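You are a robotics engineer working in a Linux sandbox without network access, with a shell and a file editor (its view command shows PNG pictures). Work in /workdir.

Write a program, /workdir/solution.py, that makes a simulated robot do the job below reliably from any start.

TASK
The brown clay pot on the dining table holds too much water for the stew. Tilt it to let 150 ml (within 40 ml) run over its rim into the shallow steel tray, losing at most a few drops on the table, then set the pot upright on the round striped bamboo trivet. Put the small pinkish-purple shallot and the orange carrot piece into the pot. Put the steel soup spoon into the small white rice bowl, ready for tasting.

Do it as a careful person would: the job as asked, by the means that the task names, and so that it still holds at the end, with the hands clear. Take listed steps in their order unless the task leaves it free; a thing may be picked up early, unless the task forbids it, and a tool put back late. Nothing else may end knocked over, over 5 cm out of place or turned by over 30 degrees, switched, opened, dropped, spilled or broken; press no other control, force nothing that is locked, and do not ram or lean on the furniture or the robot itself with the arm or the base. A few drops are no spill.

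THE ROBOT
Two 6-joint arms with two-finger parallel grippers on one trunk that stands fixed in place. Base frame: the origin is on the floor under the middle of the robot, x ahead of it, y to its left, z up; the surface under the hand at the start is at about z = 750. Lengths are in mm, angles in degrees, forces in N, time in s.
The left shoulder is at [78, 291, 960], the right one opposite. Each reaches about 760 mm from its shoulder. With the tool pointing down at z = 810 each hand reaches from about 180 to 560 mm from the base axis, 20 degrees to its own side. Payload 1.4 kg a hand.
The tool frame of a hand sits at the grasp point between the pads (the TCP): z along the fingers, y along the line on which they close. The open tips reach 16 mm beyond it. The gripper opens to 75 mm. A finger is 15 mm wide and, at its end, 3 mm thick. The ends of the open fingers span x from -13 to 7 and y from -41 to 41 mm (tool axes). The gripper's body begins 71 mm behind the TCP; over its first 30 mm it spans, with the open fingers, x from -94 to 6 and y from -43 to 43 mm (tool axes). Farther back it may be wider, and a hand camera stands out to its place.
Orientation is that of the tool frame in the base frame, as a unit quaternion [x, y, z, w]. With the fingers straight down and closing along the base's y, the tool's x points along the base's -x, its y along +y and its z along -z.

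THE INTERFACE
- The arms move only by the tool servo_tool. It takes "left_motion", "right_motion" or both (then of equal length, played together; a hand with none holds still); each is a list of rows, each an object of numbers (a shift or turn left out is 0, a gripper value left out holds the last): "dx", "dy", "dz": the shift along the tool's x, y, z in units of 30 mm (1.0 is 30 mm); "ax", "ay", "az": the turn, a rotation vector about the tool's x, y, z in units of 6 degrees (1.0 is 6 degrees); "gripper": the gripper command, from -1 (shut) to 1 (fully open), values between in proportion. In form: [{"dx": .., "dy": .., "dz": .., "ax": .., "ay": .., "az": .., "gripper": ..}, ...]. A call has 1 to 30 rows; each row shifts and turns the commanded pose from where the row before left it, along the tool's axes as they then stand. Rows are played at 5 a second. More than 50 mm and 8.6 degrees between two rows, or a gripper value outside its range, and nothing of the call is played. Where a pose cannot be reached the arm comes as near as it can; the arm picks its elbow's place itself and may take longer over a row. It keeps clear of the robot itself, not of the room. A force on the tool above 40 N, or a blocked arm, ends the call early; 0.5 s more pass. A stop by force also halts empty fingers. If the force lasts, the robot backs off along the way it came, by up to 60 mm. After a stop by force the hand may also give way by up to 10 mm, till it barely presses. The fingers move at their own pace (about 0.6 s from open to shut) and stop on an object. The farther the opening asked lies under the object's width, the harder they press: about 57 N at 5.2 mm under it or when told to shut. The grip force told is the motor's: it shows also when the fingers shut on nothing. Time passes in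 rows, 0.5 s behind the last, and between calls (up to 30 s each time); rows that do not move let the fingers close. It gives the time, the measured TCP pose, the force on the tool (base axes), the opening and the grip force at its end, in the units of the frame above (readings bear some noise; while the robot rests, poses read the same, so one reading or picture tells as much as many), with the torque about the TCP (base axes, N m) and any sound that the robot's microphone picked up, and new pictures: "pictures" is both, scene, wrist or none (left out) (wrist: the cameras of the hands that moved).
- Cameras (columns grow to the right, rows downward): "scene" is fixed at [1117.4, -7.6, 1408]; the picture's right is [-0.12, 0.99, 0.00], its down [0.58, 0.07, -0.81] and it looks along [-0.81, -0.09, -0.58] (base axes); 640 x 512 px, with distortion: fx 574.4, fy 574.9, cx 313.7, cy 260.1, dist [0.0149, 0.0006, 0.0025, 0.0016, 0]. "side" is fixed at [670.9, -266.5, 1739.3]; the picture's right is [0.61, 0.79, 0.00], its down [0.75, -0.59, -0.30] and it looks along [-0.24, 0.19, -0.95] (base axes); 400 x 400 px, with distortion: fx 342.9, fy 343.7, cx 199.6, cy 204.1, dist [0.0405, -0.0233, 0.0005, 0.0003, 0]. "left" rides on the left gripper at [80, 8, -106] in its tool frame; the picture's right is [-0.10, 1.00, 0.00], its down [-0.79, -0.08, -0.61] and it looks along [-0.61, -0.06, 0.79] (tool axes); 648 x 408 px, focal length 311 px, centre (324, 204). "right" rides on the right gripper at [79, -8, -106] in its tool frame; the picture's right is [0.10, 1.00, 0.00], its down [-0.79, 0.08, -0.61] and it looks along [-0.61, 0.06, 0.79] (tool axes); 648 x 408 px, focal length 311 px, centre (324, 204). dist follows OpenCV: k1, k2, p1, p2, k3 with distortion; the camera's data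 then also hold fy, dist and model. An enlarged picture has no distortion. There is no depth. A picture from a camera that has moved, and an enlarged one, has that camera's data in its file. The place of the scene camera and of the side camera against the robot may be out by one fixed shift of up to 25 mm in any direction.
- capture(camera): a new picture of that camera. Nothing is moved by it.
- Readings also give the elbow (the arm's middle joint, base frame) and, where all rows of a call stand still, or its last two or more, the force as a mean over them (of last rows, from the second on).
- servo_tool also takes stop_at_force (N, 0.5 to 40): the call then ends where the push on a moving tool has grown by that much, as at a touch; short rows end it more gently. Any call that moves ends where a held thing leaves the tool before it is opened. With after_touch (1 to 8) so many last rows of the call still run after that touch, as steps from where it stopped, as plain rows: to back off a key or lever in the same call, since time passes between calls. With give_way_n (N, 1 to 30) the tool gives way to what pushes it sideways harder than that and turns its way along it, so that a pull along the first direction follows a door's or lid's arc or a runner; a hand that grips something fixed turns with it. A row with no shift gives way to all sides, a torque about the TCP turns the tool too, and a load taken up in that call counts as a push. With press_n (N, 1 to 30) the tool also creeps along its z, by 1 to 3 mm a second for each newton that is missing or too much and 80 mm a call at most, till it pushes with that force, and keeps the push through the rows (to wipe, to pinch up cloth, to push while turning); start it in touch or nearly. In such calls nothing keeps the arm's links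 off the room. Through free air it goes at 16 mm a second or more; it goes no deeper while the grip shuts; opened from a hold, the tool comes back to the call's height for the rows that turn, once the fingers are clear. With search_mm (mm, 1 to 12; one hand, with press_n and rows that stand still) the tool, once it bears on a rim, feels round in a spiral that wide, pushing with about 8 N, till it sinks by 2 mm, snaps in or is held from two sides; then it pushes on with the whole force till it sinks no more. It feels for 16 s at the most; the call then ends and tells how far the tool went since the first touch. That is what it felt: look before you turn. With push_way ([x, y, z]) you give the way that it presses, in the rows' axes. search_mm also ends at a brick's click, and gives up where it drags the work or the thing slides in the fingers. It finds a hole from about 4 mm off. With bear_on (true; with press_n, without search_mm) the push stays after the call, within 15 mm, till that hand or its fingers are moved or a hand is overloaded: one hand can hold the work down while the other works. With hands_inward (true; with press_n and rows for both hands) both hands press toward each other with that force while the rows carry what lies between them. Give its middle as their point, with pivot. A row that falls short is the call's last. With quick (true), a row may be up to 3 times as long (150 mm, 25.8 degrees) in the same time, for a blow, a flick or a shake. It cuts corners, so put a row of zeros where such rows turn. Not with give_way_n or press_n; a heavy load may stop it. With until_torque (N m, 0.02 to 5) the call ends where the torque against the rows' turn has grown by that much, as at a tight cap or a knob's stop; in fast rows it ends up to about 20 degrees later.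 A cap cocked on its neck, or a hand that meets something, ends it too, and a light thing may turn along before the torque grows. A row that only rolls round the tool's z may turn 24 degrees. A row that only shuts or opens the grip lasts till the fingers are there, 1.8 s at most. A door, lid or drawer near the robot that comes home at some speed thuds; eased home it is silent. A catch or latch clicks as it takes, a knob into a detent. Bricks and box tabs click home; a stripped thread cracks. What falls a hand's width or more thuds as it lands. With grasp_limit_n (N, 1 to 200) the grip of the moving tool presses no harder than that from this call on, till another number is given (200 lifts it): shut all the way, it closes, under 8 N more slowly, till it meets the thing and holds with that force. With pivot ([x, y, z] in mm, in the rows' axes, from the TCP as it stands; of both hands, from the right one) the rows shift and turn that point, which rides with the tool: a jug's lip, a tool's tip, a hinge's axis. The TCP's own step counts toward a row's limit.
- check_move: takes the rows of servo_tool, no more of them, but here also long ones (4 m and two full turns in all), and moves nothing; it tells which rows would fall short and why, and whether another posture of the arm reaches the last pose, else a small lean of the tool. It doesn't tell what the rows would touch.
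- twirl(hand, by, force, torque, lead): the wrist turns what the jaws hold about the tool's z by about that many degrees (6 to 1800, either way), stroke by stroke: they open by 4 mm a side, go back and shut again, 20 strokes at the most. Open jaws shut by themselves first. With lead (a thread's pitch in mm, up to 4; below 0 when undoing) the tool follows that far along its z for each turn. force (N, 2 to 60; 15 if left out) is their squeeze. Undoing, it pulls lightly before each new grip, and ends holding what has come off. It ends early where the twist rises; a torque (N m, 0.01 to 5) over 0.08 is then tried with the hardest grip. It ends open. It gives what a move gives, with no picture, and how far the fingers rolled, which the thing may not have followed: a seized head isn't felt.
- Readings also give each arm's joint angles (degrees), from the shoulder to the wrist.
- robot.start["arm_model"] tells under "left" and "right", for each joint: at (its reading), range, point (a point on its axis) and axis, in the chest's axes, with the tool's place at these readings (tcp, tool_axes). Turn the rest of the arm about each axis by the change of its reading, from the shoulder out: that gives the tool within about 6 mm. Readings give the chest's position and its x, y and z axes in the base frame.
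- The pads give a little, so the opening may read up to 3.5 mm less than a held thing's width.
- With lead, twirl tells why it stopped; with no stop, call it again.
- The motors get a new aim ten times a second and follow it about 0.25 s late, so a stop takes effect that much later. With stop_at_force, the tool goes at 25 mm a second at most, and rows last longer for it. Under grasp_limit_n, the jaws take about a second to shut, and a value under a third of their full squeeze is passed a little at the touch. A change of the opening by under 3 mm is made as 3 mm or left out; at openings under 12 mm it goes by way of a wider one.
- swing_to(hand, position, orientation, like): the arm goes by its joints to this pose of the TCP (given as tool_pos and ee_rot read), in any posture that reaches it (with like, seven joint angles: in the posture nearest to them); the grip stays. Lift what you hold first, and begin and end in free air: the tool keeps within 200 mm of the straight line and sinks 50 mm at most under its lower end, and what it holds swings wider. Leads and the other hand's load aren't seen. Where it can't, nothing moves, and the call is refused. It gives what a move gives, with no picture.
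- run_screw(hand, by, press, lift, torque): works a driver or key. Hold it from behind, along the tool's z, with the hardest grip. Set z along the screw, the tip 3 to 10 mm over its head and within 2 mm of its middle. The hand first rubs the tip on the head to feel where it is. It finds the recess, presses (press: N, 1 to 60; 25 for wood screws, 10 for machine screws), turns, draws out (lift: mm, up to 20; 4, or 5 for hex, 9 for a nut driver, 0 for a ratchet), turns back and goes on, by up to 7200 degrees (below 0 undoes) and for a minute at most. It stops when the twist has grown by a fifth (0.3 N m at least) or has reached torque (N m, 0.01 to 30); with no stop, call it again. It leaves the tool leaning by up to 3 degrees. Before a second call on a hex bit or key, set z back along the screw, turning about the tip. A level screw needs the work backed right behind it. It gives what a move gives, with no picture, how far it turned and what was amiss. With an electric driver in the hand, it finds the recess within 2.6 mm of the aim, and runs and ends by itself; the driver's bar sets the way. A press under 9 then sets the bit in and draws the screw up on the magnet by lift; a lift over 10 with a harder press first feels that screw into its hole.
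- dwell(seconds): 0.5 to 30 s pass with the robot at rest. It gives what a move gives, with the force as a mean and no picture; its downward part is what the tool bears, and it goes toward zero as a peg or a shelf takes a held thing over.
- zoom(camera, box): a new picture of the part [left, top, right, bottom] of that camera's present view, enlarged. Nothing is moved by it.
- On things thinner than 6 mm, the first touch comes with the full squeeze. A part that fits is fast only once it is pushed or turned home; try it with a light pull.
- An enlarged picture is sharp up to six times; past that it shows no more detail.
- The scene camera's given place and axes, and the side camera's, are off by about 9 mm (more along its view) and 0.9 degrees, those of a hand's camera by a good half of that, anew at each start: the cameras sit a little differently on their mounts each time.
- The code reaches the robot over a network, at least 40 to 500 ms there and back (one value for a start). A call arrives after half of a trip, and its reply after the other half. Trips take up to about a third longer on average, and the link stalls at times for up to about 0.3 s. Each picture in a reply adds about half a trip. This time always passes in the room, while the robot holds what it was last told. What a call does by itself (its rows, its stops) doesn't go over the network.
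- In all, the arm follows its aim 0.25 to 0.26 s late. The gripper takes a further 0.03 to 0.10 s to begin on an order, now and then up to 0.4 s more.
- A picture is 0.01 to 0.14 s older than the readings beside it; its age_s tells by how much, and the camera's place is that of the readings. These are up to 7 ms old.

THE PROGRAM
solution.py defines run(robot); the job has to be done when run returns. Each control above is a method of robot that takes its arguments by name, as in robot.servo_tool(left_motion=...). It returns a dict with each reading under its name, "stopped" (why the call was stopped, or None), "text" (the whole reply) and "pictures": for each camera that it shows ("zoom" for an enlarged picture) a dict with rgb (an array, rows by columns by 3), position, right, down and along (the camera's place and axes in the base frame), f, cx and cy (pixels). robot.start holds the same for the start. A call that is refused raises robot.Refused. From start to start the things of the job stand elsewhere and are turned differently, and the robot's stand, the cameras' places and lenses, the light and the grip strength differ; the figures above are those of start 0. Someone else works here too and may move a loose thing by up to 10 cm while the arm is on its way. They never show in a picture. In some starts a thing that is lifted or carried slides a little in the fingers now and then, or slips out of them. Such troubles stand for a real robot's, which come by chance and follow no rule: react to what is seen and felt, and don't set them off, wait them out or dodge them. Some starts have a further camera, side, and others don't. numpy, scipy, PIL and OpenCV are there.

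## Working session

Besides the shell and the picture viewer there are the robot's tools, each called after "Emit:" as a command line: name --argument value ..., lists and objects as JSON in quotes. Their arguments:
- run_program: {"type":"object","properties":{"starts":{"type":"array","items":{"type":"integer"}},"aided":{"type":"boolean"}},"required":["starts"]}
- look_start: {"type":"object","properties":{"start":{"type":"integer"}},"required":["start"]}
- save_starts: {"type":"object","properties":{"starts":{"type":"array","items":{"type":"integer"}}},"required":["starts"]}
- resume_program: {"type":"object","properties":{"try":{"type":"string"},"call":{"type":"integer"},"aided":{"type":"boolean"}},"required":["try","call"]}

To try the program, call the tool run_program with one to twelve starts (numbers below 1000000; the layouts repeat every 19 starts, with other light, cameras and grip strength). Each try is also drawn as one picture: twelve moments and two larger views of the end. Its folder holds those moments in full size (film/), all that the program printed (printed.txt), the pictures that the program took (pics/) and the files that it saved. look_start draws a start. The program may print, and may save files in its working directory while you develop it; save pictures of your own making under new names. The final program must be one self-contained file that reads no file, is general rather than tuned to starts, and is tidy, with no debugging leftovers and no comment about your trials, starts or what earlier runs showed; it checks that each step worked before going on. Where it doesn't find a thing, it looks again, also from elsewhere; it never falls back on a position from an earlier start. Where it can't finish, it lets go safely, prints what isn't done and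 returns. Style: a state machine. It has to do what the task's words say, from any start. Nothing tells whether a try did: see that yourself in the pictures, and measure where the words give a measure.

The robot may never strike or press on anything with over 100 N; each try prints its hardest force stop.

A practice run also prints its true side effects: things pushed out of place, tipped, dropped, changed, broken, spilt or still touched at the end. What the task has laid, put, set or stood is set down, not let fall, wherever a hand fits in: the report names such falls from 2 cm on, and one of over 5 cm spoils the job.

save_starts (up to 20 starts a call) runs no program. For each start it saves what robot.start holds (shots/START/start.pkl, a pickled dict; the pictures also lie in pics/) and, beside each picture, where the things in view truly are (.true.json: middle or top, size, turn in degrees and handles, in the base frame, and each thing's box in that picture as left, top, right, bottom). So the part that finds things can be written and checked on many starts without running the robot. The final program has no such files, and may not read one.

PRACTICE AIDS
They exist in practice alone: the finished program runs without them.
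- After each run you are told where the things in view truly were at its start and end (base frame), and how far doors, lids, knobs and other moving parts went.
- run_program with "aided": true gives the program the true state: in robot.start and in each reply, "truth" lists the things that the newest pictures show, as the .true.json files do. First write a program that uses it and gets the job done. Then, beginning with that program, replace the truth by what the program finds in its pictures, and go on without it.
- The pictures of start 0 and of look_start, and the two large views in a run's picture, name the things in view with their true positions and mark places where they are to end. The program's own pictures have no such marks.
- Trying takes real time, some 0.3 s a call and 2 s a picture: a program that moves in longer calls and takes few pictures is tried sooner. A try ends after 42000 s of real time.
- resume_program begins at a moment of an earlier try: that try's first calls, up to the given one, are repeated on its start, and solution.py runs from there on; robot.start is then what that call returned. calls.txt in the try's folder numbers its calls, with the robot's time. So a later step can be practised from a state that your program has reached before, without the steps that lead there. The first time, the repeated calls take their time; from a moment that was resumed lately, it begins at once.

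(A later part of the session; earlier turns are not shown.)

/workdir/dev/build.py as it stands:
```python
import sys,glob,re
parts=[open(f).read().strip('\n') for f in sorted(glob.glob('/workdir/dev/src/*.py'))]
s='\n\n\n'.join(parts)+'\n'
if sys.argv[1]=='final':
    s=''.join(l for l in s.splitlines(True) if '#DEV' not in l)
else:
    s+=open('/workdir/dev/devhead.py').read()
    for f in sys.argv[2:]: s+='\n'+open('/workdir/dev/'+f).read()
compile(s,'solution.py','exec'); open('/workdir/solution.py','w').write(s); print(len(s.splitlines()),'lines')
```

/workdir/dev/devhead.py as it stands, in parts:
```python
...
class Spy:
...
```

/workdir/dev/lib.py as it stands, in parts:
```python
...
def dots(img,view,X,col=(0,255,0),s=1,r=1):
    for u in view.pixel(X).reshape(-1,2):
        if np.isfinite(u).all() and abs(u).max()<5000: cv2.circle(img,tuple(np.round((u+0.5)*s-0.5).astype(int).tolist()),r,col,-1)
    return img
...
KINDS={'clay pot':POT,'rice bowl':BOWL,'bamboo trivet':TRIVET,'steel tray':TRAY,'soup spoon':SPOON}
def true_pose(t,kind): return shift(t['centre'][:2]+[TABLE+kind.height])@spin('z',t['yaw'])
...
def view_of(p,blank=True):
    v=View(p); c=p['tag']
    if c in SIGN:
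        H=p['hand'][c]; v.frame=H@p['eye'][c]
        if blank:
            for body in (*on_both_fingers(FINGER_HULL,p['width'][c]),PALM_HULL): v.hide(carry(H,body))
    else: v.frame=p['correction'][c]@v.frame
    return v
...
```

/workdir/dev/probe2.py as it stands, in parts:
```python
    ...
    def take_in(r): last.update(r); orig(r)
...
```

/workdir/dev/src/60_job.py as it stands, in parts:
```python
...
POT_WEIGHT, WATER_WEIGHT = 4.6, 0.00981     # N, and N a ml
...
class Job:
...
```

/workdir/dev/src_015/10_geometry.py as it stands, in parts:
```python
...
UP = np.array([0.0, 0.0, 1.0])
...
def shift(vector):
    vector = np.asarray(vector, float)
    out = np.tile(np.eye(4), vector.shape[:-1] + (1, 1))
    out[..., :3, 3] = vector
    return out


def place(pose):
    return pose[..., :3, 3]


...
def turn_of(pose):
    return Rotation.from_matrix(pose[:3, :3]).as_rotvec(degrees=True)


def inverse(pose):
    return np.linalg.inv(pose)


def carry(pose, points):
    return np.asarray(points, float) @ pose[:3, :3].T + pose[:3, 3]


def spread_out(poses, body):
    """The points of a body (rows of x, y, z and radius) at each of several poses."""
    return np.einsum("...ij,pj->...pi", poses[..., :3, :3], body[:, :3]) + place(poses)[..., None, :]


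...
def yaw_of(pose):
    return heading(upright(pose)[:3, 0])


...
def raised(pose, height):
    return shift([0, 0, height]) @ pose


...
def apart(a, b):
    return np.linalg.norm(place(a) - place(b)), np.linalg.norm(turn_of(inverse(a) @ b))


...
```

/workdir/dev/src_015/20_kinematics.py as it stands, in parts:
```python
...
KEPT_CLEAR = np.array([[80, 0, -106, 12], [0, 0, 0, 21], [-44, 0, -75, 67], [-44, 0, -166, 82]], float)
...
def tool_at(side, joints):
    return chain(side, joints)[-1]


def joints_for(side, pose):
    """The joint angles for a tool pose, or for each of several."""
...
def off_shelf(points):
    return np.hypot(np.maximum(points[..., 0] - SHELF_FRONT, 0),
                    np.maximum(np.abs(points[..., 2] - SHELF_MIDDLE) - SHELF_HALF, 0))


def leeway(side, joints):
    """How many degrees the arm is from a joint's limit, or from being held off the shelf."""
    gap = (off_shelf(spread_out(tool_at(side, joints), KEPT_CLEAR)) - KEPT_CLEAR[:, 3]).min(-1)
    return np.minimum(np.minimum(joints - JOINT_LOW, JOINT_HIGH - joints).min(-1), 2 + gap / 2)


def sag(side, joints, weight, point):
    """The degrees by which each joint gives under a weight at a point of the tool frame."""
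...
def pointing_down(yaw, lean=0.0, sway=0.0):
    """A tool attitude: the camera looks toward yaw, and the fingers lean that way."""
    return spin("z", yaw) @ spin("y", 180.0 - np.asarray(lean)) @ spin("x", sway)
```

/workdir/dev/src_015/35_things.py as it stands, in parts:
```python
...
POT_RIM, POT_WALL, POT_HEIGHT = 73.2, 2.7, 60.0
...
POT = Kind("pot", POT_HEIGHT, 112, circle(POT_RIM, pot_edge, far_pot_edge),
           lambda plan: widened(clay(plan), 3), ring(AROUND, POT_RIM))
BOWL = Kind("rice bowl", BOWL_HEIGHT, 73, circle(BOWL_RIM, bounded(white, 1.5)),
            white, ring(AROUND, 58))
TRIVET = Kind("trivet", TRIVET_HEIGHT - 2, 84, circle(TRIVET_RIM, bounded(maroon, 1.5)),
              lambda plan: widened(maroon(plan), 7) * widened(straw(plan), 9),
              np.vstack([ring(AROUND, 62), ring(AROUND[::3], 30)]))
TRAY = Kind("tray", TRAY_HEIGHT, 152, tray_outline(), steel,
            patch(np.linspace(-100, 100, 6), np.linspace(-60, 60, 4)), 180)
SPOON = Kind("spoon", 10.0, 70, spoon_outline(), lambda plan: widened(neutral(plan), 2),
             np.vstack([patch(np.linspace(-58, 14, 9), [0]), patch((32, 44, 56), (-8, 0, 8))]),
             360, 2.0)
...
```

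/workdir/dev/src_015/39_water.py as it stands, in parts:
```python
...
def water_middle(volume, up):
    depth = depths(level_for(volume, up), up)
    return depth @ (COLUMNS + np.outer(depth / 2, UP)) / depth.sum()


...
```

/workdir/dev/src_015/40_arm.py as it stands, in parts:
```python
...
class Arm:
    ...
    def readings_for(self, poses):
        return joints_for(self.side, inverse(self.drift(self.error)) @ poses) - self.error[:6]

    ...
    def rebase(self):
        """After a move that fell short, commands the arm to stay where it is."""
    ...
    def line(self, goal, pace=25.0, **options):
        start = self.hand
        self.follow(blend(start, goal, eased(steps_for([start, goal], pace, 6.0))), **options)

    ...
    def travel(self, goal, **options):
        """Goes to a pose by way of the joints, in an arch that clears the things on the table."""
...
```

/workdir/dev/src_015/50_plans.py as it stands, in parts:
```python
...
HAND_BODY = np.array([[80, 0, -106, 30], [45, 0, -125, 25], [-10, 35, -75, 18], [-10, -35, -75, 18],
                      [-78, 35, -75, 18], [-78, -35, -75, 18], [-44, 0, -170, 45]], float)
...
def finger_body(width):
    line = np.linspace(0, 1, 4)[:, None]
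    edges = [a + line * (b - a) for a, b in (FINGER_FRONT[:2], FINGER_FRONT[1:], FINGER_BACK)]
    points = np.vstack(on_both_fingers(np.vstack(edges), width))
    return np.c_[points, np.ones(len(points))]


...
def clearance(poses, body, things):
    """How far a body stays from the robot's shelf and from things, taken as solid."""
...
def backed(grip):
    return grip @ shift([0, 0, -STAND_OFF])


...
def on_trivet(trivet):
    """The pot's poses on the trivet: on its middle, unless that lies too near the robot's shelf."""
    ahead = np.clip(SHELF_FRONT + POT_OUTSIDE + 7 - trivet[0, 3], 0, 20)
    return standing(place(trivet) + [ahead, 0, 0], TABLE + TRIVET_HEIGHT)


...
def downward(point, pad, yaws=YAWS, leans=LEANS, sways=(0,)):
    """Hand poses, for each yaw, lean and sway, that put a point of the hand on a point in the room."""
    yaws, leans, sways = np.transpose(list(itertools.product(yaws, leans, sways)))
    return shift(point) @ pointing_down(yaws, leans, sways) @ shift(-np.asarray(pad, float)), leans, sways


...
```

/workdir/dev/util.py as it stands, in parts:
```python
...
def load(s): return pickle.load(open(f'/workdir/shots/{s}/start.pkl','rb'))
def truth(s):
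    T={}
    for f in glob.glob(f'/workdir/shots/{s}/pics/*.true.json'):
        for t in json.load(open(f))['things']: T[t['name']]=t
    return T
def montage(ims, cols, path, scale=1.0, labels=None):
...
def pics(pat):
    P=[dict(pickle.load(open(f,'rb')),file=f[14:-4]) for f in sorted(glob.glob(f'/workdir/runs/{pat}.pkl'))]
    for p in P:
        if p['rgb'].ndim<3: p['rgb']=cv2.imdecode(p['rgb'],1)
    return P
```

View /workdir/runs/015_start437/film.png

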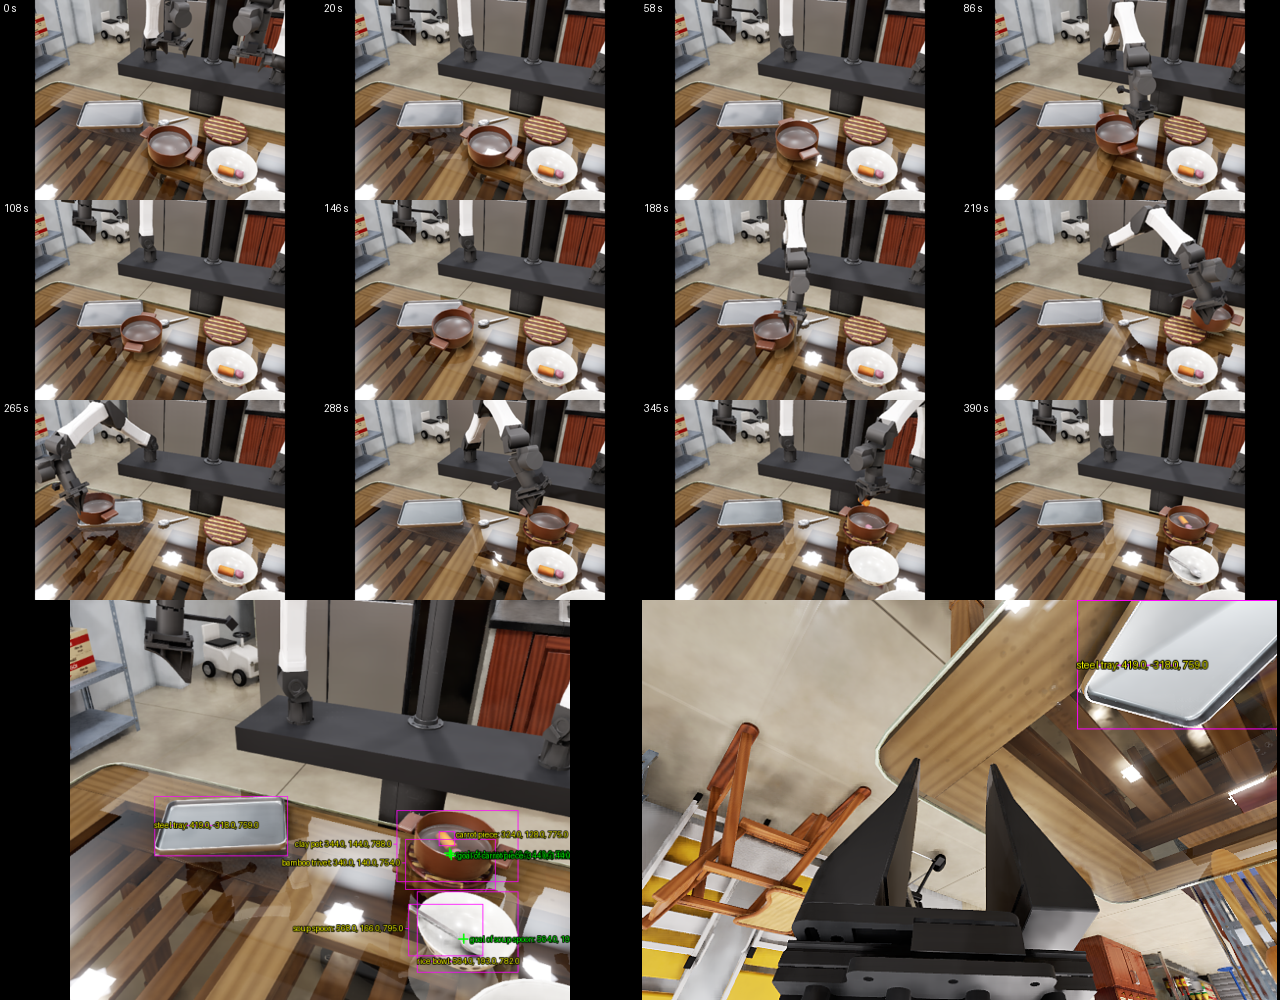

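```bash
cd /workdir/dev; grep -e 'zoomed' -e confirm -e STATE ../runs/015_start437/log.txt | awk '/#104/{f=1} /#190/{f=0} f' | cut -c1-120 | head -60; cat > t48.py <<'EOF'
from lib import *
P=pics('015_start437/p16[2-9]*')+pics('015_start437/p173*')
ims=[]
for p in P:
    im=p['rgb'].copy(); v=view_of(p); dots(im,v,carry(p['things']['tray'],TRAY.outline.points),(255,0,0),r=2)
    ims.append(cv2.resize(im,(400,int(400*im.shape[0]/im.shape[1]))))
montage(ims,5,'../view/a.png',0.8,labels=[p['file'][13:] for p in P])
EOF
python3 t48.py
```

```text
134.8 #104 STATE recover
134.8 #104 STATE survey
140.2 #107 zoomed scene tray [220.  239.  773.2] 94.22 0.56 0.72
140.2 #108 zoomed scene tray [ 423.3 -311.5  767.2] 115.59 0.51 0.69
140.2 #109 zoomed scene tray [ 191.4 -390.7  762.3] 89.91 0.51 0.60
140.2 #111 zoomed side tray [ 429.3 -313.1  773.2] 116.62 0.68 0.83
140.2 #113 zoomed scene trivet [343.1 143.8 755.7] -0.00 0.69 0.84
140.2 #115 zoomed scene rice bowl [572.1 191.3 811.4] 0.00 0.81 0.94
140.2 #117 zoomed scene pot [407.3 146.8 807.1] -0.00 0.71 0.70
140.2 #118 zoomed scene pot [ 499.  -171.8  793.2] 0.01 0.56 0.55
140.2 #120 zoomed side pot [ 519.9 -161.4  803.6] -0.00 0.57 0.93
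140.2 #122 zoomed scene spoon [364.1 -57.  756.4] -44.63 0.66 0.78
140.2 #122 STATE take_pot
140.2 #124 zoomed scene pot [407.2 146.8 807. ] -0.00 0.71 0.70
140.2 #125 zoomed scene pot [ 497.3 -173.1  790.6] 0.01 0.55 0.57
140.2 #126 zoomed scene pot [ 484.6 -180.   798.2] 0.02 0.33 0.47
140.2 #128 zoomed side pot [ 518.2 -159.7  804.5] -0.01 0.56 1.00
169.6 #135 STATE lift_pot
172.7 #136 STATE level_pot
176.2 #139 STATE carry_to_tray
176.2 #141 zoomed scene tray [222.  247.5 767. ] 94.18 0.57 0.75
176.2 #141 STATE pass_pot
176.2 #143 zoomed scene spoon [379.7 -47.7 756.1] -44.91 0.68 0.84
190.2 #149 STATE take_pot
190.2 #151 zoomed scene pot [ 536.3 -148.5  812.2] -0.00 0.72 0.85
200.7 #157 STATE lift_pot
203.9 #158 STATE level_pot
207.4 #161 STATE carry_to_tray
207.4 #163 zoomed scene tray [214.9 236.  770.5] 94.23 0.56 0.71
207.4 #164 zoomed scene tray [ 202.1 -125.7  767.7] 90.17 0.49 0.68
207.4 #165 zoomed scene tray [ 202.3 -182.4  768.2] 90.47 0.46 0.55
207.4 #167 zoomed side tray [ 420.1 -320.2  772.6] 117.37 0.46 0.65
207.4 #168 zoomed side tray [535.8 433.9 766.8] 78.20 0.33 0.15
207.4 #169 zoomed side tray [ 472.4 -339.2  765.3] 27.49 0.33 0.48
218.4 #173 confirm tray [10.4  0.9 -0.8] 0.53
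218.4 #173 STATE pour
227.9 #177 STATE recover
230.8 #179 STATE recover
231.8 #180 STATE level_pot
236.2 #183 STATE carry_to_tray
236.2 #185 zoomed scene tray [ 413.  -319.5  766.4] 116.54 0.72 0.95
244.3 #189 confirm tray [2.5 1.7 0.1] 0.91
244.3 #189 STATE pour
252.0 #194 confirm tray [-3.5 -1.6 -2.2] 0.92
264.6 #197 STATE check_pour
266.5 #200 STATE stand_pot
266.5 #202 zoomed scene rice bowl [571.2 188.6 811.5] -0.00 0.81 0.95
266.5 #204 zoomed scene trivet [342.1 141.  755.6] -0.00 0.68 0.83
276.3 #208 confirm trivet [-1.1  0.1 -2.7] 0.63
285.7 #211 STATE check_pot
285.7 #213 confirm trivet [ 2.5  0.6 -1.4] 0.58
285.7 #214 STATE spot_food
285.7 #216 zoomed scene rice bowl [571.3 188.5 811.5] -0.00 0.83 0.95
300.0 #219 STATE pick_food
314.9 #225 STATE drop_food
325.2 #231 STATE check_food
325.2 #232 STATE spot_food
325.2 #234 zoomed scene rice bowl [565.8 191.9 811.4] -0.00 0.82 0.93
329.5 #236 STATE pick_food
342.7 #242 STATE drop_food
```

View /workdir/view/a.png

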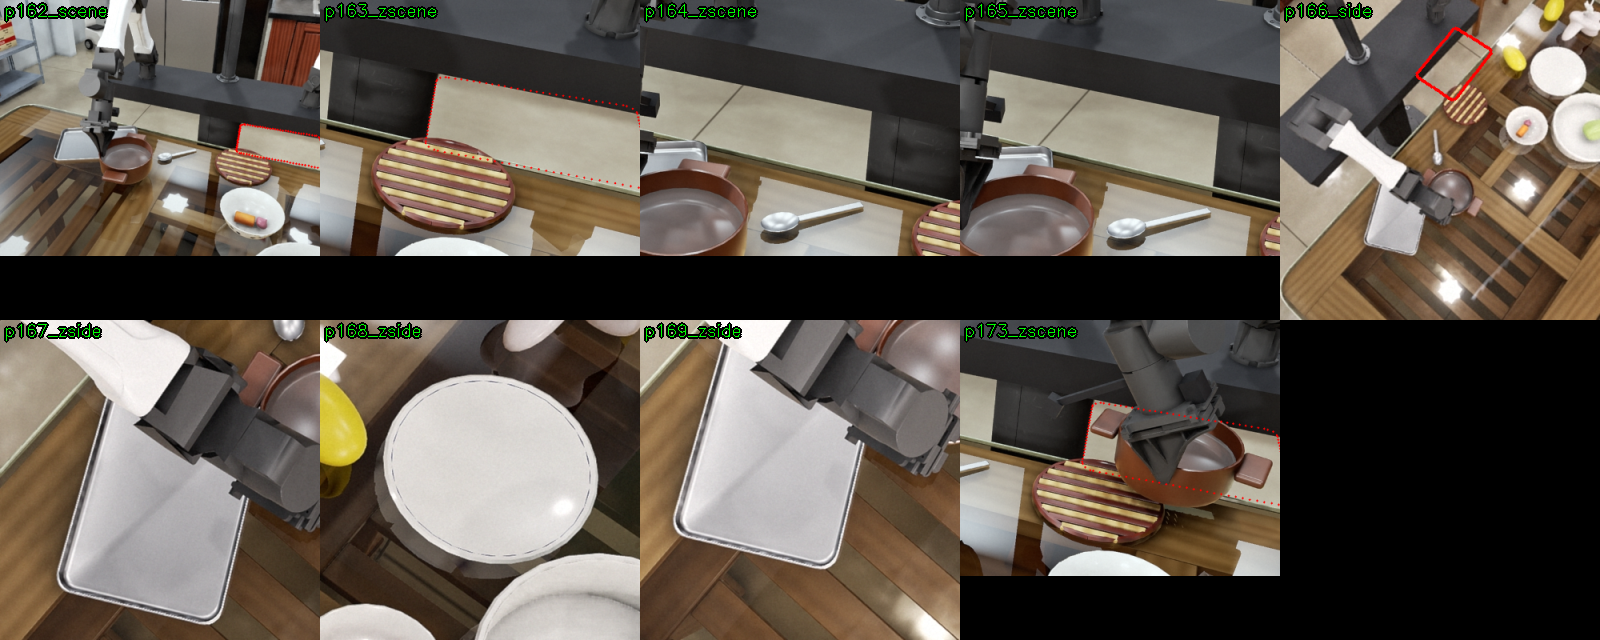

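```bash
cd /workdir/dev; cat > t49.py <<'EOF'
from lib import *
import re
R=[]
for d in sorted(glob.glob('/workdir/runs/01[245]_*')):
    log=open(d+'/log.txt').read().split('\n'); hold=None; water=490; st=''
    P={int(p['file'].split('/p')[1][:3]):p for p in pics(d[14:]+'/p*t') if p['held']=='pot'}
    if not P: continue
    for l in log:
        m=re.match(r'\S+ #(\d+) (.*)',l)
        if not m: continue
        n=int(m.group(1)); t=m.group(2)
        if t.startswith('STATE'): st=t[6:]
        if t.startswith('tilts'): water=340
        mv=re.match(r'moved (\w+) (\d+) short \[(.*?)\].*?q \[(.*?)\]',t)
        if mv and n+1 in P:
            p=P[n+1]; side=mv.group(1); sh=np.array(mv.group(3).split(),float); q=np.array(mv.group(4).split(),float)
            w=POT_WEIGHT+WATER_WEIGHT*water; pot=p['hand'][side]@p['hold']
            mid=POT_WEIGHT*-0.62*POT_HEIGHT*UP+WATER_WEIGHT*water*water_middle(water,pot[2,:3])
            s=sag(side,q,w,carry(p['hold'],mid/w)); a=q+sh-s
            R.append((*apart(tool_at(side,a),tool_at(side,q)),np.abs(sh-s).max(),d[14:],n,st,(sh-s).round(1)))
for k in range(3):
    print(); 
    for r in sorted(R,key=lambda r:-r[k])[:6]: print(np.round(r[:3],1),*r[3:])
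print()
for r in R:
    if (r[3],r[4]) in (('015_start429',28),('015_start429',36),('015_start437',174),('015_start437',170)): print(np.round(r[:3],1),*r[3:])
EOF
python3 t49.py; ls ../runs/015_start429 | grep -v pkl
```

```text
[87.8 14.8  7.3] 012_start415 29 lift_pot [-0.  -4.6 -2.3 -7.3 -1.7  2. ]
[87.  14.9  7.1] 012_start406 25 lift_pot [ 0.  -4.9 -2.4 -7.1 -0.7  1.6]
[86.2 14.6  6.3] 015_start429 28 lift_pot [-0.  -5.  -2.4 -6.3 -0.1 -2.1]
[85.9 15.1  7.1] 015_start444 26 lift_pot [-0.1 -4.6 -2.5 -7.1 -0.5  2.1]
[83.4 14.7  7.1] 014_start427 28 lift_pot [ 0.1 -3.9 -2.8 -7.1  2.  -2.1]
[82.7 12.3  5.3] 015_start437 174 pour [-0.  -4.4 -2.3 -5.3 -2.4  2. ]

[85.9 15.1  7.1] 015_start444 26 lift_pot [-0.1 -4.6 -2.5 -7.1 -0.5  2.1]
[87.  14.9  7.1] 012_start406 25 lift_pot [ 0.  -4.9 -2.4 -7.1 -0.7  1.6]
[87.8 14.8  7.3] 012_start415 29 lift_pot [-0.  -4.6 -2.3 -7.3 -1.7  2. ]
[83.4 14.7  7.1] 014_start427 28 lift_pot [ 0.1 -3.9 -2.8 -7.1  2.  -2.1]
[86.2 14.6  6.3] 015_start429 28 lift_pot [-0.  -5.  -2.4 -6.3 -0.1 -2.1]
[82.  14.4  6.6] 015_start427 28 lift_pot [-0.  -4.  -2.8 -6.6  2.  -2.3]

[75.4 14.   7.6] 012_start406 31 carry_to_tray [ 0.1 -3.1 -2.5 -7.6 -2.4  2.3]
[42.  10.8  7.4] 012_start414 45 carry_to_tray [-0.1 -3.2  1.4 -7.4 -6.   3.1]
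[87.8 14.8  7.3] 012_start415 29 lift_pot [-0.  -4.6 -2.3 -7.3 -1.7  2. ]
[85.9 15.1  7.1] 015_start444 26 lift_pot [-0.1 -4.6 -2.5 -7.1 -0.5  2.1]
[87.  14.9  7.1] 012_start406 25 lift_pot [ 0.  -4.9 -2.4 -7.1 -0.7  1.6]
[83.4 14.7  7.1] 014_start427 28 lift_pot [ 0.1 -3.9 -2.8 -7.1  2.  -2.1]

[86.2 14.6  6.3] 015_start429 28 lift_pot [-0.  -5.  -2.4 -6.3 -0.1 -2.1]
[66.5 10.5  4.7] 015_start437 170 carry_to_tray [-0.1 -2.8 -2.8 -4.1 -4.7  2.2]
[82.7 12.3  5.3] 015_start437 174 pour [-0.  -4.4 -2.3 -5.3 -2.4  2. ]
calls.txt
film
film.png
log.txt
pics
printed.txt
solution.py
```

```bash
cd /workdir/dev; grep -v -e truth -e '^left' -e '^right' -e '^ri' -e '   \. ' ../runs/015_start433/log.txt | cut -c1-150 | awk '/STATE take_spoon/{f=1} f' | sed 's/the commanded pose is now.*//' | head -100
```

```text
121.0 #104 STATE take_spoon
121.0 #106 zoomed scene spoon [250.  -52.4 757.8] -31.63 0.76 1.00
125.3 #107 moved left 15 short [ 0.2  0.5  0.2 -0.4  0.   0.5] miss [ 1.8 -0.1 -3.1] q [-50.   2.  97.  72.  88.   0.]
129.5 #108 moved right 18 short [ 0.1  0.1 -0.3  0.1  0.2 -0.2] miss [1.1 0.5 0.5] q [ 35.  21. 115.  46.  74.  70.]
129.5 #109 look spoon [248.6 -57.3 758.9] 0.98 0.83
131.0 #110 moved right 4 short [-0.2  0.1  0.1 -0.6 -0.1 -0.1] miss [ 1.7  0.1 -1.1] q [ 38.  28. 121.  32.  74.  70.]
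132.6 #111 moved right 5 short [ 0.1 -0.1  0.1 -0.3 -0.   0.3] miss [ 0.2  0.9 -0.1] q [ 39.  31. 123.  27.  74.  71.]
134.3 #112 closed 10.20
136.3 #113 STOPPED stopped in row 5 (right hand): the held thing left the tool; 
137.1 #114 TROUBLE the right arm was stopped: stopped in row 5 (right hand): the held thing left the tool; 
137.1 #114 STATE recover
137.8 #115 TROUBLE the spoon has slipped out of the fingers
137.8 #115 STATE recover
137.8 #115 STATE take_spoon
137.8 #117 zoomed scene spoon [252.5 -50.5 758.8] -25.76 0.74 1.00
139.4 #118 moved right 2 short [ 0.1  0.2 -0.4  0.2 -0.1 -0.2] miss [0.4 1.2 0.4] q [ 36.  23. 111.  48.  75.  64.]
139.4 #119 look spoon [249.6 -56.6 759.6] 1.00 0.77
140.9 #120 moved right 4 short [ 0.1 -0.2  0.1 -0.   0.   0.1] miss [-0.4  0.4  0.6] q [ 39.  30. 118.  34.  74.  65.]
142.5 #121 moved right 5 short [-0.1  0.1  0.1 -0.3 -0.  -0.1] miss [ 0.8 -0.1 -0.7] q [ 40.  33. 120.  30.  74.  66.]
144.2 #122 closed 10.20
146.0 #123 moved right 6 short [-0.2 -0.1  0.2 -0.3 -0.1  0.3] miss [ 0.9  0.  -0.1] q [ 36.  23. 111.  50.  75.  62.]
146.0 #123 STATE lay_spoon
146.0 #123 STATE pass_spoon
154.4 #125 moved right 32 short [ 0.  -0.4  0.7  0.5  0.3 -0.3] miss [-2.3 -3.2  0.9] q [ 48.  56.  56.  62. 104. -89.]
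155.8 #126 moved right 4 short [-0.3  0.5 -0.2 -0.5 -0.1  0. ] miss [ 2.4 -0.3 -2.9] q [ 46.  59.  62.  52. 105. -91.]
157.6 #127 moved right 6 short [-0.2  0.8 -0.5 -0.3  0.   0. ] miss [ 1.9 -0.1 -3.9] q [ 45.  61.  64.  49. 104. -92.]
160.3 #129 moved right 6 short [ 0.3  0.  -0.9  0.5  0.2  0.3] miss [0.2 2.9 4. ] q [ 48.  55.  57.  63. 104. -89.]
168.6 #131 moved right 36 short [ 0.1  0.2  0.2 -0.6 -0.   0.2] miss [ 1.9 -1.3 -1.7] q [-54.  -2. 100.  67.  88.  -1.]
168.6 #131 STATE take_spoon
168.6 #133 zoomed scene spoon [482.9   1.  755.3] 137.91 0.81 1.00
174.9 #134 moved left 25 short [-0.3 -0.4  0.4  0.3  0.9 -0.2] miss [1.  5.5 1.6] q [34. 53. 57. 56. 84. -7.]
174.9 #135 look spoon [488.   -4.8 763.8] 1.00 0.79
176.9 #136 moved left 5 short [-0.3  0.6 -1.3  0.9 -0.1 -0.6] miss [ 2.3  2.4 -0. ] q [35. 63. 53. 51. 86. -4.]
178.4 #137 moved left 5 short [ 0.   1.  -0.9 -0.7  0.2 -0.1] miss [ 3.7 -2.1 -4.5] q [34. 66. 50. 51. 86. -4.]
180.4 #138 closed 9.90
182.2 #139 moved left 6 short [ 0.  -0.7 -0.2 -0.4 -0.   0. ] miss [ 2.8 -2.4  6.7] q [34. 55. 54. 59. 87. -5.]
182.2 #139 STATE lay_spoon
184.7 #140 moved left 10 short [-0.1  0.1 -0.2  0.1 -0.6 -0.2] miss [ 1.2 -0.4  1.5] q [ -2.  25. 106.  35.  47. -65.]
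184.7 #141 look rice bowl [467.5 193.9 811.9] 0.83 0.73
184.7 #141 align left [-0.   0.  -1.1] 0.10
186.3 #142 moved left 4 short [ 0.3  0.6  0.   0.5  0.1 -0.2] miss [-3.9 -2.  -4.9] q [  4.  31. 107.  21.  48. -57.]
188.0 #143 moved left 6 short [ 0.4  1.7  0.6  0.3  0.7 -0.7] miss [ -9.2  -0.5 -16.3] q [  6.  33. 106.  17.  48. -54.]
190.8 #145 moved left 6 short [ 0.1 -0.1 -0.7  0.2  0.3  0.3] miss [3.2 0.3 3.1] q [ -2.  25. 106.  34.  45. -65.]
190.8 #145 STATE check_spoon
190.8 #146 look rice bowl [486.4 146.4 812.7] 0.97 0.74
190.8 #146 align left [ 0.1  0.  -0.3] 0.00
190.8 #146 spoon in bowl 0.38
194.8 #147 moved left 16 short [-0.1 -0.1  0.6 -0.9  0.3  0.2] miss [ 1.4  1.2 -0.8] q [  28.   39.   75.   67.   95. -101.]
194.8 #148 look rice bowl [486.8 142.7 817.3] 0.84 0.53
194.8 #148 align left [-2.2 -0.8  4.3] 5.00
194.8 #148 spoon in bowl 0.24
194.8 #148 TROUBLE the spoon is not to be seen in the rice bowl
194.8 #148 STATE recover
194.8 #148 STATE take_spoon
194.8 #150 zoomed scene spoon [ 363.5 -384.8  759.7] 152.74 0.54 0.25
194.8 #151 zoomed scene spoon [ 471.1 -444.2  758.5] -28.41 0.51 0.27
194.8 #152 zoomed scene spoon [450.3 161.  765.3] 133.43 0.50 0.42
194.8 #154 zoomed side spoon [551.9 161.7 760.7] 41.95 0.63 0.62
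194.8 #155 zoomed side spoon [ 362.2 -382.8  761.5] 143.41 0.53 0.45
194.8 #156 zoomed side spoon [530.9 143.  762.5] -137.63 0.52 0.65
197.6 #157 moved left 2 short [-0.  -0.3  0.1 -0.2  0.3 -0.2] miss [1.  0.7 1.6] q [ 29.  38.  76.  65.  97. -98.]
197.6 #158 look rice bowl [485.1 142.9 814. ] 0.85 0.55
197.6 #158 align left [0.1 0.1 1. ] 0.50
197.6 #158 spoon in bowl 0.22
197.6 #160 zoomed scene spoon [ 362.4 -385.6  758.7] 153.03 0.54 0.27
197.6 #161 zoomed scene spoon [ 472.2 -441.6  760.4] -29.11 0.51 0.24
197.6 #162 zoomed scene spoon [ 358.5 -273.4  761.4] 54.65 0.50 0.33
197.6 #164 zoomed side spoon [546.3 157.8 747.9] 44.20 0.60 0.65
197.6 #165 zoomed side spoon [ 360.8 -389.8  758.1] 150.06 0.53 0.56
197.6 #166 zoomed side spoon [528.3 142.7 764.6] -136.03 0.52 0.58
207.4 #168 moved left 34 short [ 0.1 -0.1 -0.  -0.1 -0.2  0.2] miss [ 1.5 -0.6  0.4] q [-50.   1.  99.  71.  89.   2.]
207.4 #170 zoomed scene spoon [ 364.4 -383.6  760.9] 152.68 0.54 0.25
207.4 #171 zoomed scene spoon [ 472.6 -442.7  759.7] -27.66 0.52 0.25
207.4 #172 zoomed scene spoon [ 357.4 -274.2  759.9] 54.50 0.50 0.35
207.4 #174 zoomed side spoon [ 361.6 -383.9  757.6] 142.67 0.52 0.47
207.4 #175 zoomed side spoon [ 472.3 -444.4  758.5] -20.02 0.48 0.53
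207.4 #176 zoomed side spoon [ 575.2 -385.4  761.8] 62.26 0.47 0.29
212.9 #177 moved right 17 short [-0.1 -0.2  0.3 -0.1 -0.  -0.4] miss [-0.6 -1.2 -0.1] q [18. 32. 80. 65. 81. 81.]
212.9 #178 look spoon [ 316.5 -248.7  753.8] 0.27 0.38
217.3 #179 moved right 17 short [ 0.  -0.1  0.1 -0.1 -0.2  0.2] miss [ 0.7  0.6 -0.2] q [-54.  -2. 100.  66.  88.  -1.]
221.1 #180 moved left 16 short [-0.1  0.4 -0.2  0.2  0.  -0.3] miss [ 0.2  1.  -2. ] q [ 17.  30.  83.  66.  81. 100.]
221.1 #181 look spoon [447.1 227.4 764. ] 0.35 0.41
225.3 #182 moved left 16 short [ 0.1 -0.2  0.2 -0.3 -0.4  0.5] miss [ 1.8 -1.1  0. ] q [-50.   1.  98.  71.  89.   2.]
228.9 #183 moved right 15 short [ 0.2 -0.4 -0.3  0.4 -0.   0.3] miss [-0.4  1.1  2.8] q [ 26.   9. 112.  56.  81.  79.]
228.9 #184 look spoon [376.8  13.6 750.5] 0.44 0.38
231.3 #185 moved right 7 short [-0.1  0.5  0.1 -0.2  0.2 -0.3] miss [ 1.2 -1.  -3.9] q [51. 40. 67. 68. 80. 94.]
231.3 #186 look spoon [362.8 113.1 756.5] 0.47 0.46
234.2 #187 moved right 10 short [-0.2  0.7 -1.1  0.9 -0.2 -0. ] miss [ 0.5 -1.1 -0.7] q [ 26.  46.  55.  62. 100.  48.]
234.2 #188 look spoon [ 458.9 -270.7  761. ] 0.39 0.33
239.7 #189 moved right 22 short [-0.  -0.5  0.8 -0.5  0.1  0.1] miss [-0.9  0.9 -1.2] q [-54.  -1. 100.  67.  88.  -1.]
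244.2 #190 moved left 20 short [-0.2  0.   0.2 -0.1  0.3  0.2] miss [ 0.2  2.6 -1.3] q [20. 48. 54. 64. 86. -7.]
244.2 #191 look spoon [665.1 216.  762.2] 0.29 0.36
249.2 #192 moved left 20 short [ 0.2 -0.1 -0.3  0.2 -0.4 -0.1] miss [ 1.9 -1.   2. ] q [-50.   1.  99.  71.  89.   2.]
252.0 #193 moved right 11 short [ 0.3  0.   0.1 -0.1 -0.  -0.2] miss [-0.1  1.8 -0.4] q [-11.  30.  83.  67.  83.  52.]
252.0 #194 look spoon [ 550.8 -426.7  762.1] 0.63 0.51
257.5 #195 moved right 22 short [-0.1 -0.1  0.4 -0.2  0.1  0.1] miss [-1.1 -1.3 -0.5] q [-14.  55.  51.  66.  81. -66.]
257.5 #196 look spoon [ 572.5 -377.9  758.5] 0.48 0.49
257.5 #198 zoomed scene spoon [ 362.9 -385.1  759.2] 152.89 0.54 0.29
257.5 #199 zoomed scene spoon [ 357.9 -274.1  760. ] 54.57 0.53 0.42
257.5 #200 zoomed scene spoon [ 472.2 -442.6  760.3] -28.89 0.52 0.24
```

```bash
cd /workdir/dev; grep -A14 '#140 moved' ../runs/015_start433/log.txt | cut -c1-150; cat > t48.py <<'EOF'
from lib import *
P=pics('015_start433/p135_left')+pics('015_start433/p14[168]_left')
ims=[]
for p in P:
    im=p['rgb'].copy(); v=view_of(p); dots(im,v,carry(p['things']['rice bowl'],BOWL.outline.points),(255,0,0))
    if p['held']=='spoon': dots(im,v,carry(p['hand']['left']@p['hold'],SPOON.outline.points)); print(p['hold'],p['hand']['left'])
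    ims.append(im)
montage(ims,2,'../view/a.png',1,labels=[p['file'][13:] for p in P])
EOF
python3 t48.py
```

```text
184.7 #140 moved left 10 short [-0.1  0.1 -0.2  0.1 -0.6 -0.2] miss [ 1.2 -0.4  1.5] q [ -2.  25. 106.  35.  47. -65.]
184.7 #141 look rice bowl [467.5 193.9 811.9] 0.83 0.73
184.7 #141 align left [-0.   0.  -1.1] 0.10
186.3 #142    . left [473.3 188.8 826.2] F [0.7 1.4 3.1] w 10.00 32.10 
186.3 #142 moved left 4 short [ 0.3  0.6  0.   0.5  0.1 -0.2] miss [-3.9 -2.  -4.9] q [  4.  31. 107.  21.  48. -57.]
188.0 #143    . left [483.5 173.3 821.4] F [-5.   3.3  8.5] w 10.00 31.20 
188.0 #143 moved left 6 short [ 0.4  1.7  0.6  0.3  0.7 -0.7] miss [ -9.2  -0.5 -16.3] q [  6.  33. 106.  17.  48. -54.]
189.0 #144    . left [477.3 171.  806.9] F [-0.2  0.1  2.3] w 34.00 0.00 
190.8 #145    . left [455.  225.6 865.4] F [-2.8 -2.  -1.1] w 34.00 0.00 
190.8 #145 moved left 6 short [ 0.1 -0.1 -0.7  0.2  0.3  0.3] miss [3.2 0.3 3.1] q [ -2.  25. 106.  34.  45. -65.]
190.8 #145 STATE check_spoon
190.8 #146 look rice bowl [486.4 146.4 812.7] 0.97 0.74
190.8 #146 align left [ 0.1  0.  -0.3] 0.00
190.8 #146 spoon in bowl 0.38
194.8 #147    . left [475.2 141.9 883.4] F [-4.8  2.9 -0.4] w 75.00 0.10 
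[[ 0.97 -0.   -0.26  2.5 ]
 [-0.   -1.   -0.   -0.  ]
 [-0.26  0.   -0.97  4.12]
 [ 0.    0.    0.    1.  ]] [[ -0.25   0.94   0.24 456.03]
 [  0.68   0.35  -0.65 225.91]
 [ -0.69  -0.    -0.73 865.43]
 [  0.     0.     0.     1.  ]]
```

View /workdir/view/a.png

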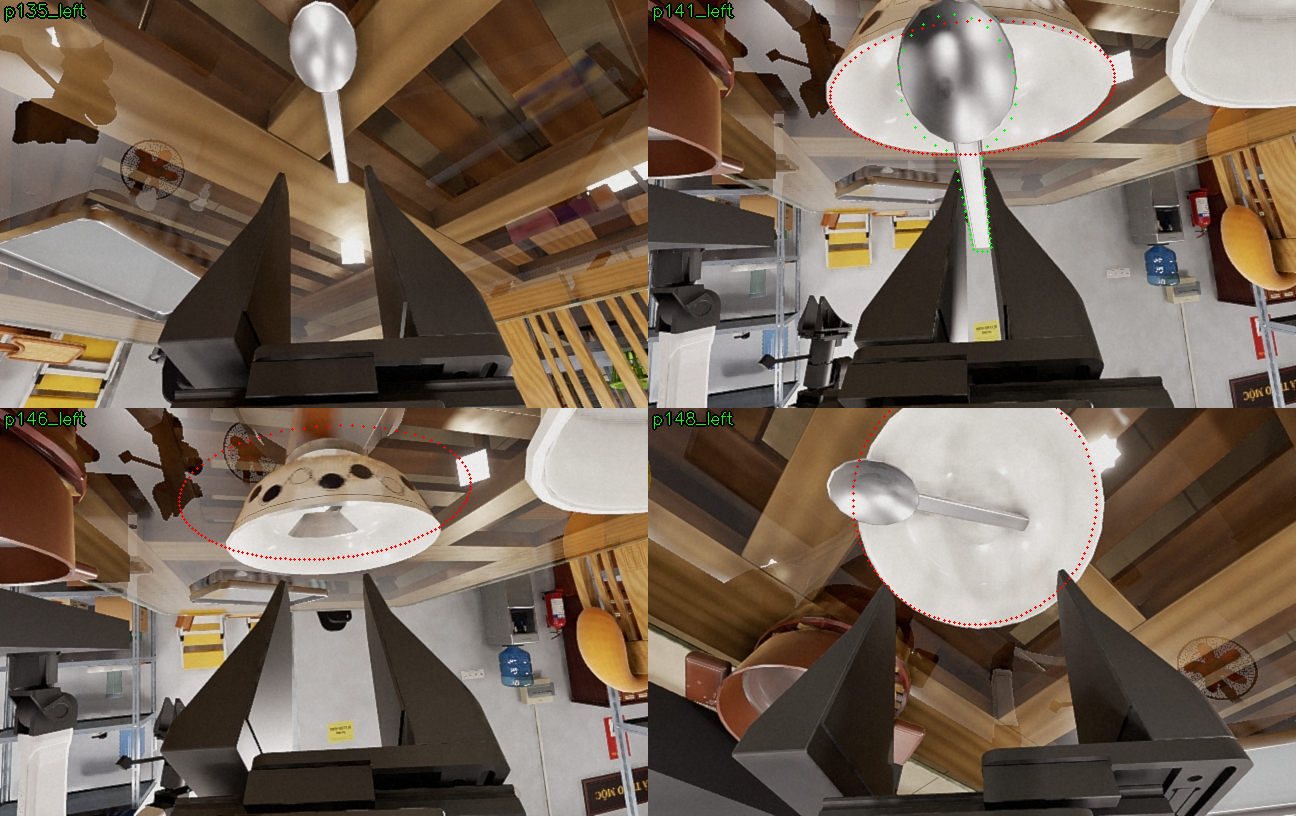

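```bash
cd /workdir/dev; grep -v -e truth -e '   \. ' ../runs/015_start443/log.txt | awk '/STATE take_spoon/{f=1} f' | head -4; cat > t50.py <<'EOF'
from lib import *
class R: pass
r=R(); r.start=load(6); T=truth(6)
arms=[Arm(r,sd) for sd in ('right','left')]
th={k:true_pose(T[n],k) for n,k in KINDS.items()}; th[POT]=on_trivet(th[TRIVET])[4]; sp=th.pop(SPOON); print(place(sp),yaw_of(sp))
for arm in arms:
  out=[]
  for x in (-6,10,-22):
    G,le,sw=downward((x,0,-5),(-2,0,10.5),(0,180),leans=(-30,-23,-16,-8,0,8,15,22,30,38),sways=(-24,-16,-8,0,8,16,24))
    for k,(g,l,s) in enumerate(zip(G,le,sw)):
        h=sp@g
        q=arm.readings_for(h); gap=(off_shelf(spread_out(h,KEPT_CLEAR))-KEPT_CLEAR[:,3])
        out.append((min(arm.leeway(h),arm.leeway(backed(h))),x,k*2//len(G),l,s,round(float(arm.leeway(h))),round(float(arm.leeway(backed(h)))),round(float(clearance(h,HAND_BODY,th))),round(float(clearance(h,finger_body(34),{}))),q.round(),gap.round()))
  for lim in (8,16,24):
    print(arm.side,'sway<=',lim)
    for o in sorted([o for o in out if abs(o[4])<=lim],key=lambda o:-min(o[0],o[7]))[:4]: print('   ',*o[1:])
EOF
python3 t50.py
```

```text
122.3 #97 STATE take_spoon
122.3 #99 zoomed scene spoon [214.8 -35.7 749.3] 69.84 0.71 0.93
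122.3 #99 TROUBLE no hand can reach the spoon
122.3 #99 STATE recover
[227. -40. 760.] 68.00000000000001
right sway<= 8
    10 0 0 -8 12 27 16 27 [ 55.  37. 108.  37.  82. -13.] [34. 49. 21. 39.]
    -6 0 -8 -8 11 19 11 25 [ 55.  41. 103.  45.  84. -13.] [38. 45. 19. 38.]
    10 0 -8 -8 14 17 11 31 [ 56.  44.  98.  48.  84. -12.] [43. 50. 25. 43.]
    -6 0 0 -8 9 25 10 21 [ 54.  34. 113.  35.  82. -14.] [28. 44. 15. 34.]
right sway<= 16
    10 0 0 -16 18 25 30 36 [ 51.  39. 106.  40.  75. -17.] [48. 51. 31. 56.]
    -6 0 -8 -16 17 16 20 34 [ 52.  43. 101.  48.  77. -17.] [50. 46. 29. 55.]
    10 0 8 -16 15 31 24 32 [ 50.  33. 115.  29.  72. -18.] [42. 50. 27. 50.]
    -6 0 0 -16 15 26 24 30 [ 51.  37. 110.  38.  75. -18.] [42. 46. 25. 50.]
right sway<= 24
    10 0 8 -24 21 30 39 42 [ 47.  37. 111.  34.  65. -23.] [57. 52. 37. 65.]
    10 0 0 -24 23 20 34 45 [ 48.  43. 102.  44.  68. -22.] [62. 52. 42. 72.]
    -6 0 0 -24 20 21 38 39 [ 47.  40. 107.  42.  68. -23.] [56. 47. 36. 66.]
    10 0 15 -24 19 35 35 38 [ 46.  33. 119.  25.  62. -25.] [53. 52. 34. 59.]
left sway<= 8
    10 1 15 8 1 23 1 35 [ 60.  39. 103.  35.  73. -53.] [105.  52.  -2.  31.]
    -22 0 -30 -8 0 9 2 28 [ 48.  39. 119.  16.  60. 116.] [57. 41. 22. 39.]
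    -22 0 -23 -8 -2 4 4 25 [ 51.  38. 116.  22.  66. 118.] [50. 41. 20. 36.]
    -6 0 -16 -8 -2 2 0 28 [ 51.  37. 114.  28.  72. 118.] [47. 45. 23. 40.]
left sway<= 16
    -22 0 -30 -16 6 15 12 36 [ 47.  45. 109.  30.  56. 110.] [68. 42. 33. 59.]
    -6 0 -23 -16 6 12 8 40 [ 47.  43. 108.  35.  63. 110.] [67. 47. 36. 61.]
    10 1 8 16 4 13 10 38 [ 60.  48.  87.  52.  74. -54.] [115.  53.   4.  39.]
    -22 1 30 16 5 29 4 33 [ 56.  43.  99.  35.  56. -59.] [114.  45.   5.  46.]
left sway<= 24
    -22 0 -30 -24 13 19 21 41 [ 46.  51.  97.  44.  54. 103.] [79. 44. 42. 78.]
    -6 0 -23 -24 11 15 11 45 [ 46.  50.  97.  49.  61. 105.] [78. 48. 46. 80.]
    -22 1 30 24 10 14 14 37 [ 55.  50.  88.  49.  53. -66.] [127.  46.  15.  61.]
    -22 1 38 24 12 18 9 39 [ 52.  48.  93.  44.  46. -70.] [130.  47.  20.  66.]
```

```bash
cd /workdir/dev; cat probe2.py | head -30; cat > probe3.py <<'EOF'
def run(robot):
    job=Job(Spy(robot)); JOB[0]=job
    arm=job.arms[0]
    for spot,lean,axis in (([500,-120,790],0,'down'),([400,-120,790],20,'turn')):
        goal=shift(spot)@pointing_down(0,lean)
        arm.travel(raised(goal,80),opening=0); arm.line(raised(goal,-24),touching=True)
        for k in range(40):
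            aim=shift([0,0,-(20 if k<2 else 4)])@arm.aim if axis=='down' else None
            if axis=='turn':
                aim=tool_at('right',joints_for('right',arm.aim)+[0,-0.45,0,2.0 if k<4 else 1.0,0,0])
                aim[2,3]=min(aim[2,3],arm.read[2,3]-30); aim[:2,3]=arm.aim[:2,3]*0.5+aim[:2,3]*0.5
            ch=inverse(arm.aim)@aim; arm.aim=aim
            before=arm.read
            o=robot.servo_tool(right_motion=[dict(zip(("dx","dy","dz","ax","ay","az"),np.r_[place(ch)/30,turn_of(ch)/6].tolist()))])
            arm.take_in(o)
            print(axis,k,np.round(apart(aim,before if o['stopped'] else arm.read),1),(joints_for('right',aim)-arm.joints).round(1),o['right_wrist_force'],o['stopped'])
            if o['stopped']: break
        arm.rebase(); arm.line(raised(arm.hand,100),touching=True)
EOF
python3 build.py dev probe3.py; python3 -c "
from util import *
for s in (3,10,13): print(s,{k:v['centre'][:2] for k,v in truth(s).items() if k in ('clay pot','steel tray','soup spoon')})
for s in range(19):
    T=truth(s); import numpy as np
    print(s,[round(min(np.hypot(T[k]['centre'][0]-x,T[k]['centre'][1]+120)-r for x in (400,450,500))) for k,r in (('clay pot',110),('steel tray',130),('soup spoon',70))],end='; ')
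"
```

```text
def run(robot):
    job=Job(Spy(robot)); JOB[0]=job; a=job.arms[0]; R=job.robot
    last={}
    orig=a.take_in
    def take_in(r): last.update(r); orig(r)
    a.take_in=take_in
    def show(tag):
        print(tag,'read',place(a.read),'aim',place(a.aim),'dq',joints_for(a.side,a.aim)-a.joints, 'F',last['right_wrist_force'])
    def sync(pose):
        try:
            r=R.swing_to(hand=a.side,position=place(pose).tolist(),orientation=Rotation.from_matrix(pose[:3,:3]).as_quat().tolist(),like=last['right_joint angles'])
            a.take_in(r); a.aim=pose; a.trim*=0; print('   swing t',r['time_s'],[l for l in r['text'].split('\n') if not l.startswith(('left_','right_','chest','time'))])
        except R.Refused as e: print('   refused',e)
    def raw(goal,n=8):
        rows=[]
        for part in blend(a.aim,goal,eased(n)):
            ch,a.aim=inverse(a.aim)@part,part
            rows.append(dict(zip(("dx","dy","dz","ax","ay","az"),np.r_[place(ch)/30,turn_of(ch)/6].tolist())))
        r=R.servo_tool(right_motion=rows); a.take_in(r)
        print('   t',r['time_s'],r['stopped'],[l for l in r['text'].split('\n') if not l.startswith(('left_','right_','chest','time'))])
    A=shift([330,-150,880])@pointing_down(0.)
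    a.travel(A,opening=0); show('A')
    print(sorted(last))
    sync(a.read); show('sync in place')
    raw(shift([300,-400,950])@pointing_down(-30.),14); show('far')
    raw(A,14); show('A')
    raw(raised(A,-140),14); show('pressed')
    sync(a.read); show('sync pressed')
    raw(A,10); show('A')
    raw(shift([700,-150,950])@pointing_down(0.),16); show('beyond')
2097 lines
3 {'clay pot': [529.0, 37.0], 'steel tray': [473.0, -237.0], 'soup spoon': [394.0, 11.0]}
10 {'clay pot': [496.0, 10.0], 'steel tray': [381.0, -204.0], 'soup spoon': [290.0, 46.0]}
13 {'clay pot': [532.0, 8.0], 'steel tray': [468.0, -238.0], 'soup spoon': [298.0, 10.0]}
0 [1, 63, -2]; 1 [87, -49, 135]; 2 [51, -2, 130]; 3 [50, -11, 61]; 4 [5, 17, 56]; 5 [1, 37, 98]; 6 [8, 77, 121]; 7 [10, 37, -1]; 8 [34, 33, 98]; 9 [51, -15, 131]; 10 [20, -44, 129]; 11 [16, 61, 96]; 12 [51, 33, 133]; 13 [22, -11, 95]; 14 [57, -15, 119]; 15 [-9, 97, 94]; 16 [41, 16, 47]; 17 [-1, 48, 107]; 18 [2, 51, 90]; 
```

Emit:
run_program --starts '[8]' --aided true

```text
start 8: the program crashed; ended at 0 s after 0 calls; force stops 0; side effects: none; picture: runs/016_start8/film.png
truly, at the start (base frame, mm): clay pot middle [375.0, 22.0, 780.0], turned -176.0 degrees; steel tray middle [424.0, -281.0, 759.0], turned -78.0 degrees; bamboo trivet middle [282.0, 208.0, 754.0], turned -83.0 degrees; shallot middle [466.0, 220.0, 778.0], turned 79.0 degrees; carrot piece middle [470.0, 179.0, 775.0], turned 90.0 degrees; soup spoon middle [251.0, -197.0, 754.0], turned 91.0 degrees; rice bowl middle [470.0, 190.0, 782.0], turned 90.0 degrees; yellow mango middle [270.0, 400.0, 778.0], turned 160.0 degrees; dinner plate middle [430.0, 470.0, 760.0], turned 90.0 degrees
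truly, at the end (base frame, mm): clay pot middle [375.0, 22.0, 780.0], turned -176.0 degrees; steel tray middle [424.0, -281.0, 759.0], turned -78.0 degrees; bamboo trivet middle [282.0, 208.0, 754.0], turned -83.0 degrees; shallot middle [466.0, 220.0, 778.0], turned 79.0 degrees; carrot piece middle [470.0, 179.0, 775.0], turned 90.0 degrees; soup spoon middle [251.0, -197.0, 754.0], turned 91.0 degrees; rice bowl middle [470.0, 190.0, 782.0], turned 90.0 degrees; yellow mango middle [270.0, 400.0, 778.0], turned 160.0 degrees; dinner plate middle [430.0, 470.0, 760.0], turned 90.0 degrees
Traceback (most recent call last):
  File "solution.py", line 2085, in run
    arm.travel(raised(goal,80),opening=0); arm.line(raised(goal,-24),touching=True)
    ~~~~~~~~~~^^^^^^^^^^^^^^^^^^^^^^^^^^^
  File "solution.py", line 952, in travel
    raise Trouble(f"the {self.side} hand cannot reach that far")
<run_path>.Trouble: the right hand cannot reach that far
```

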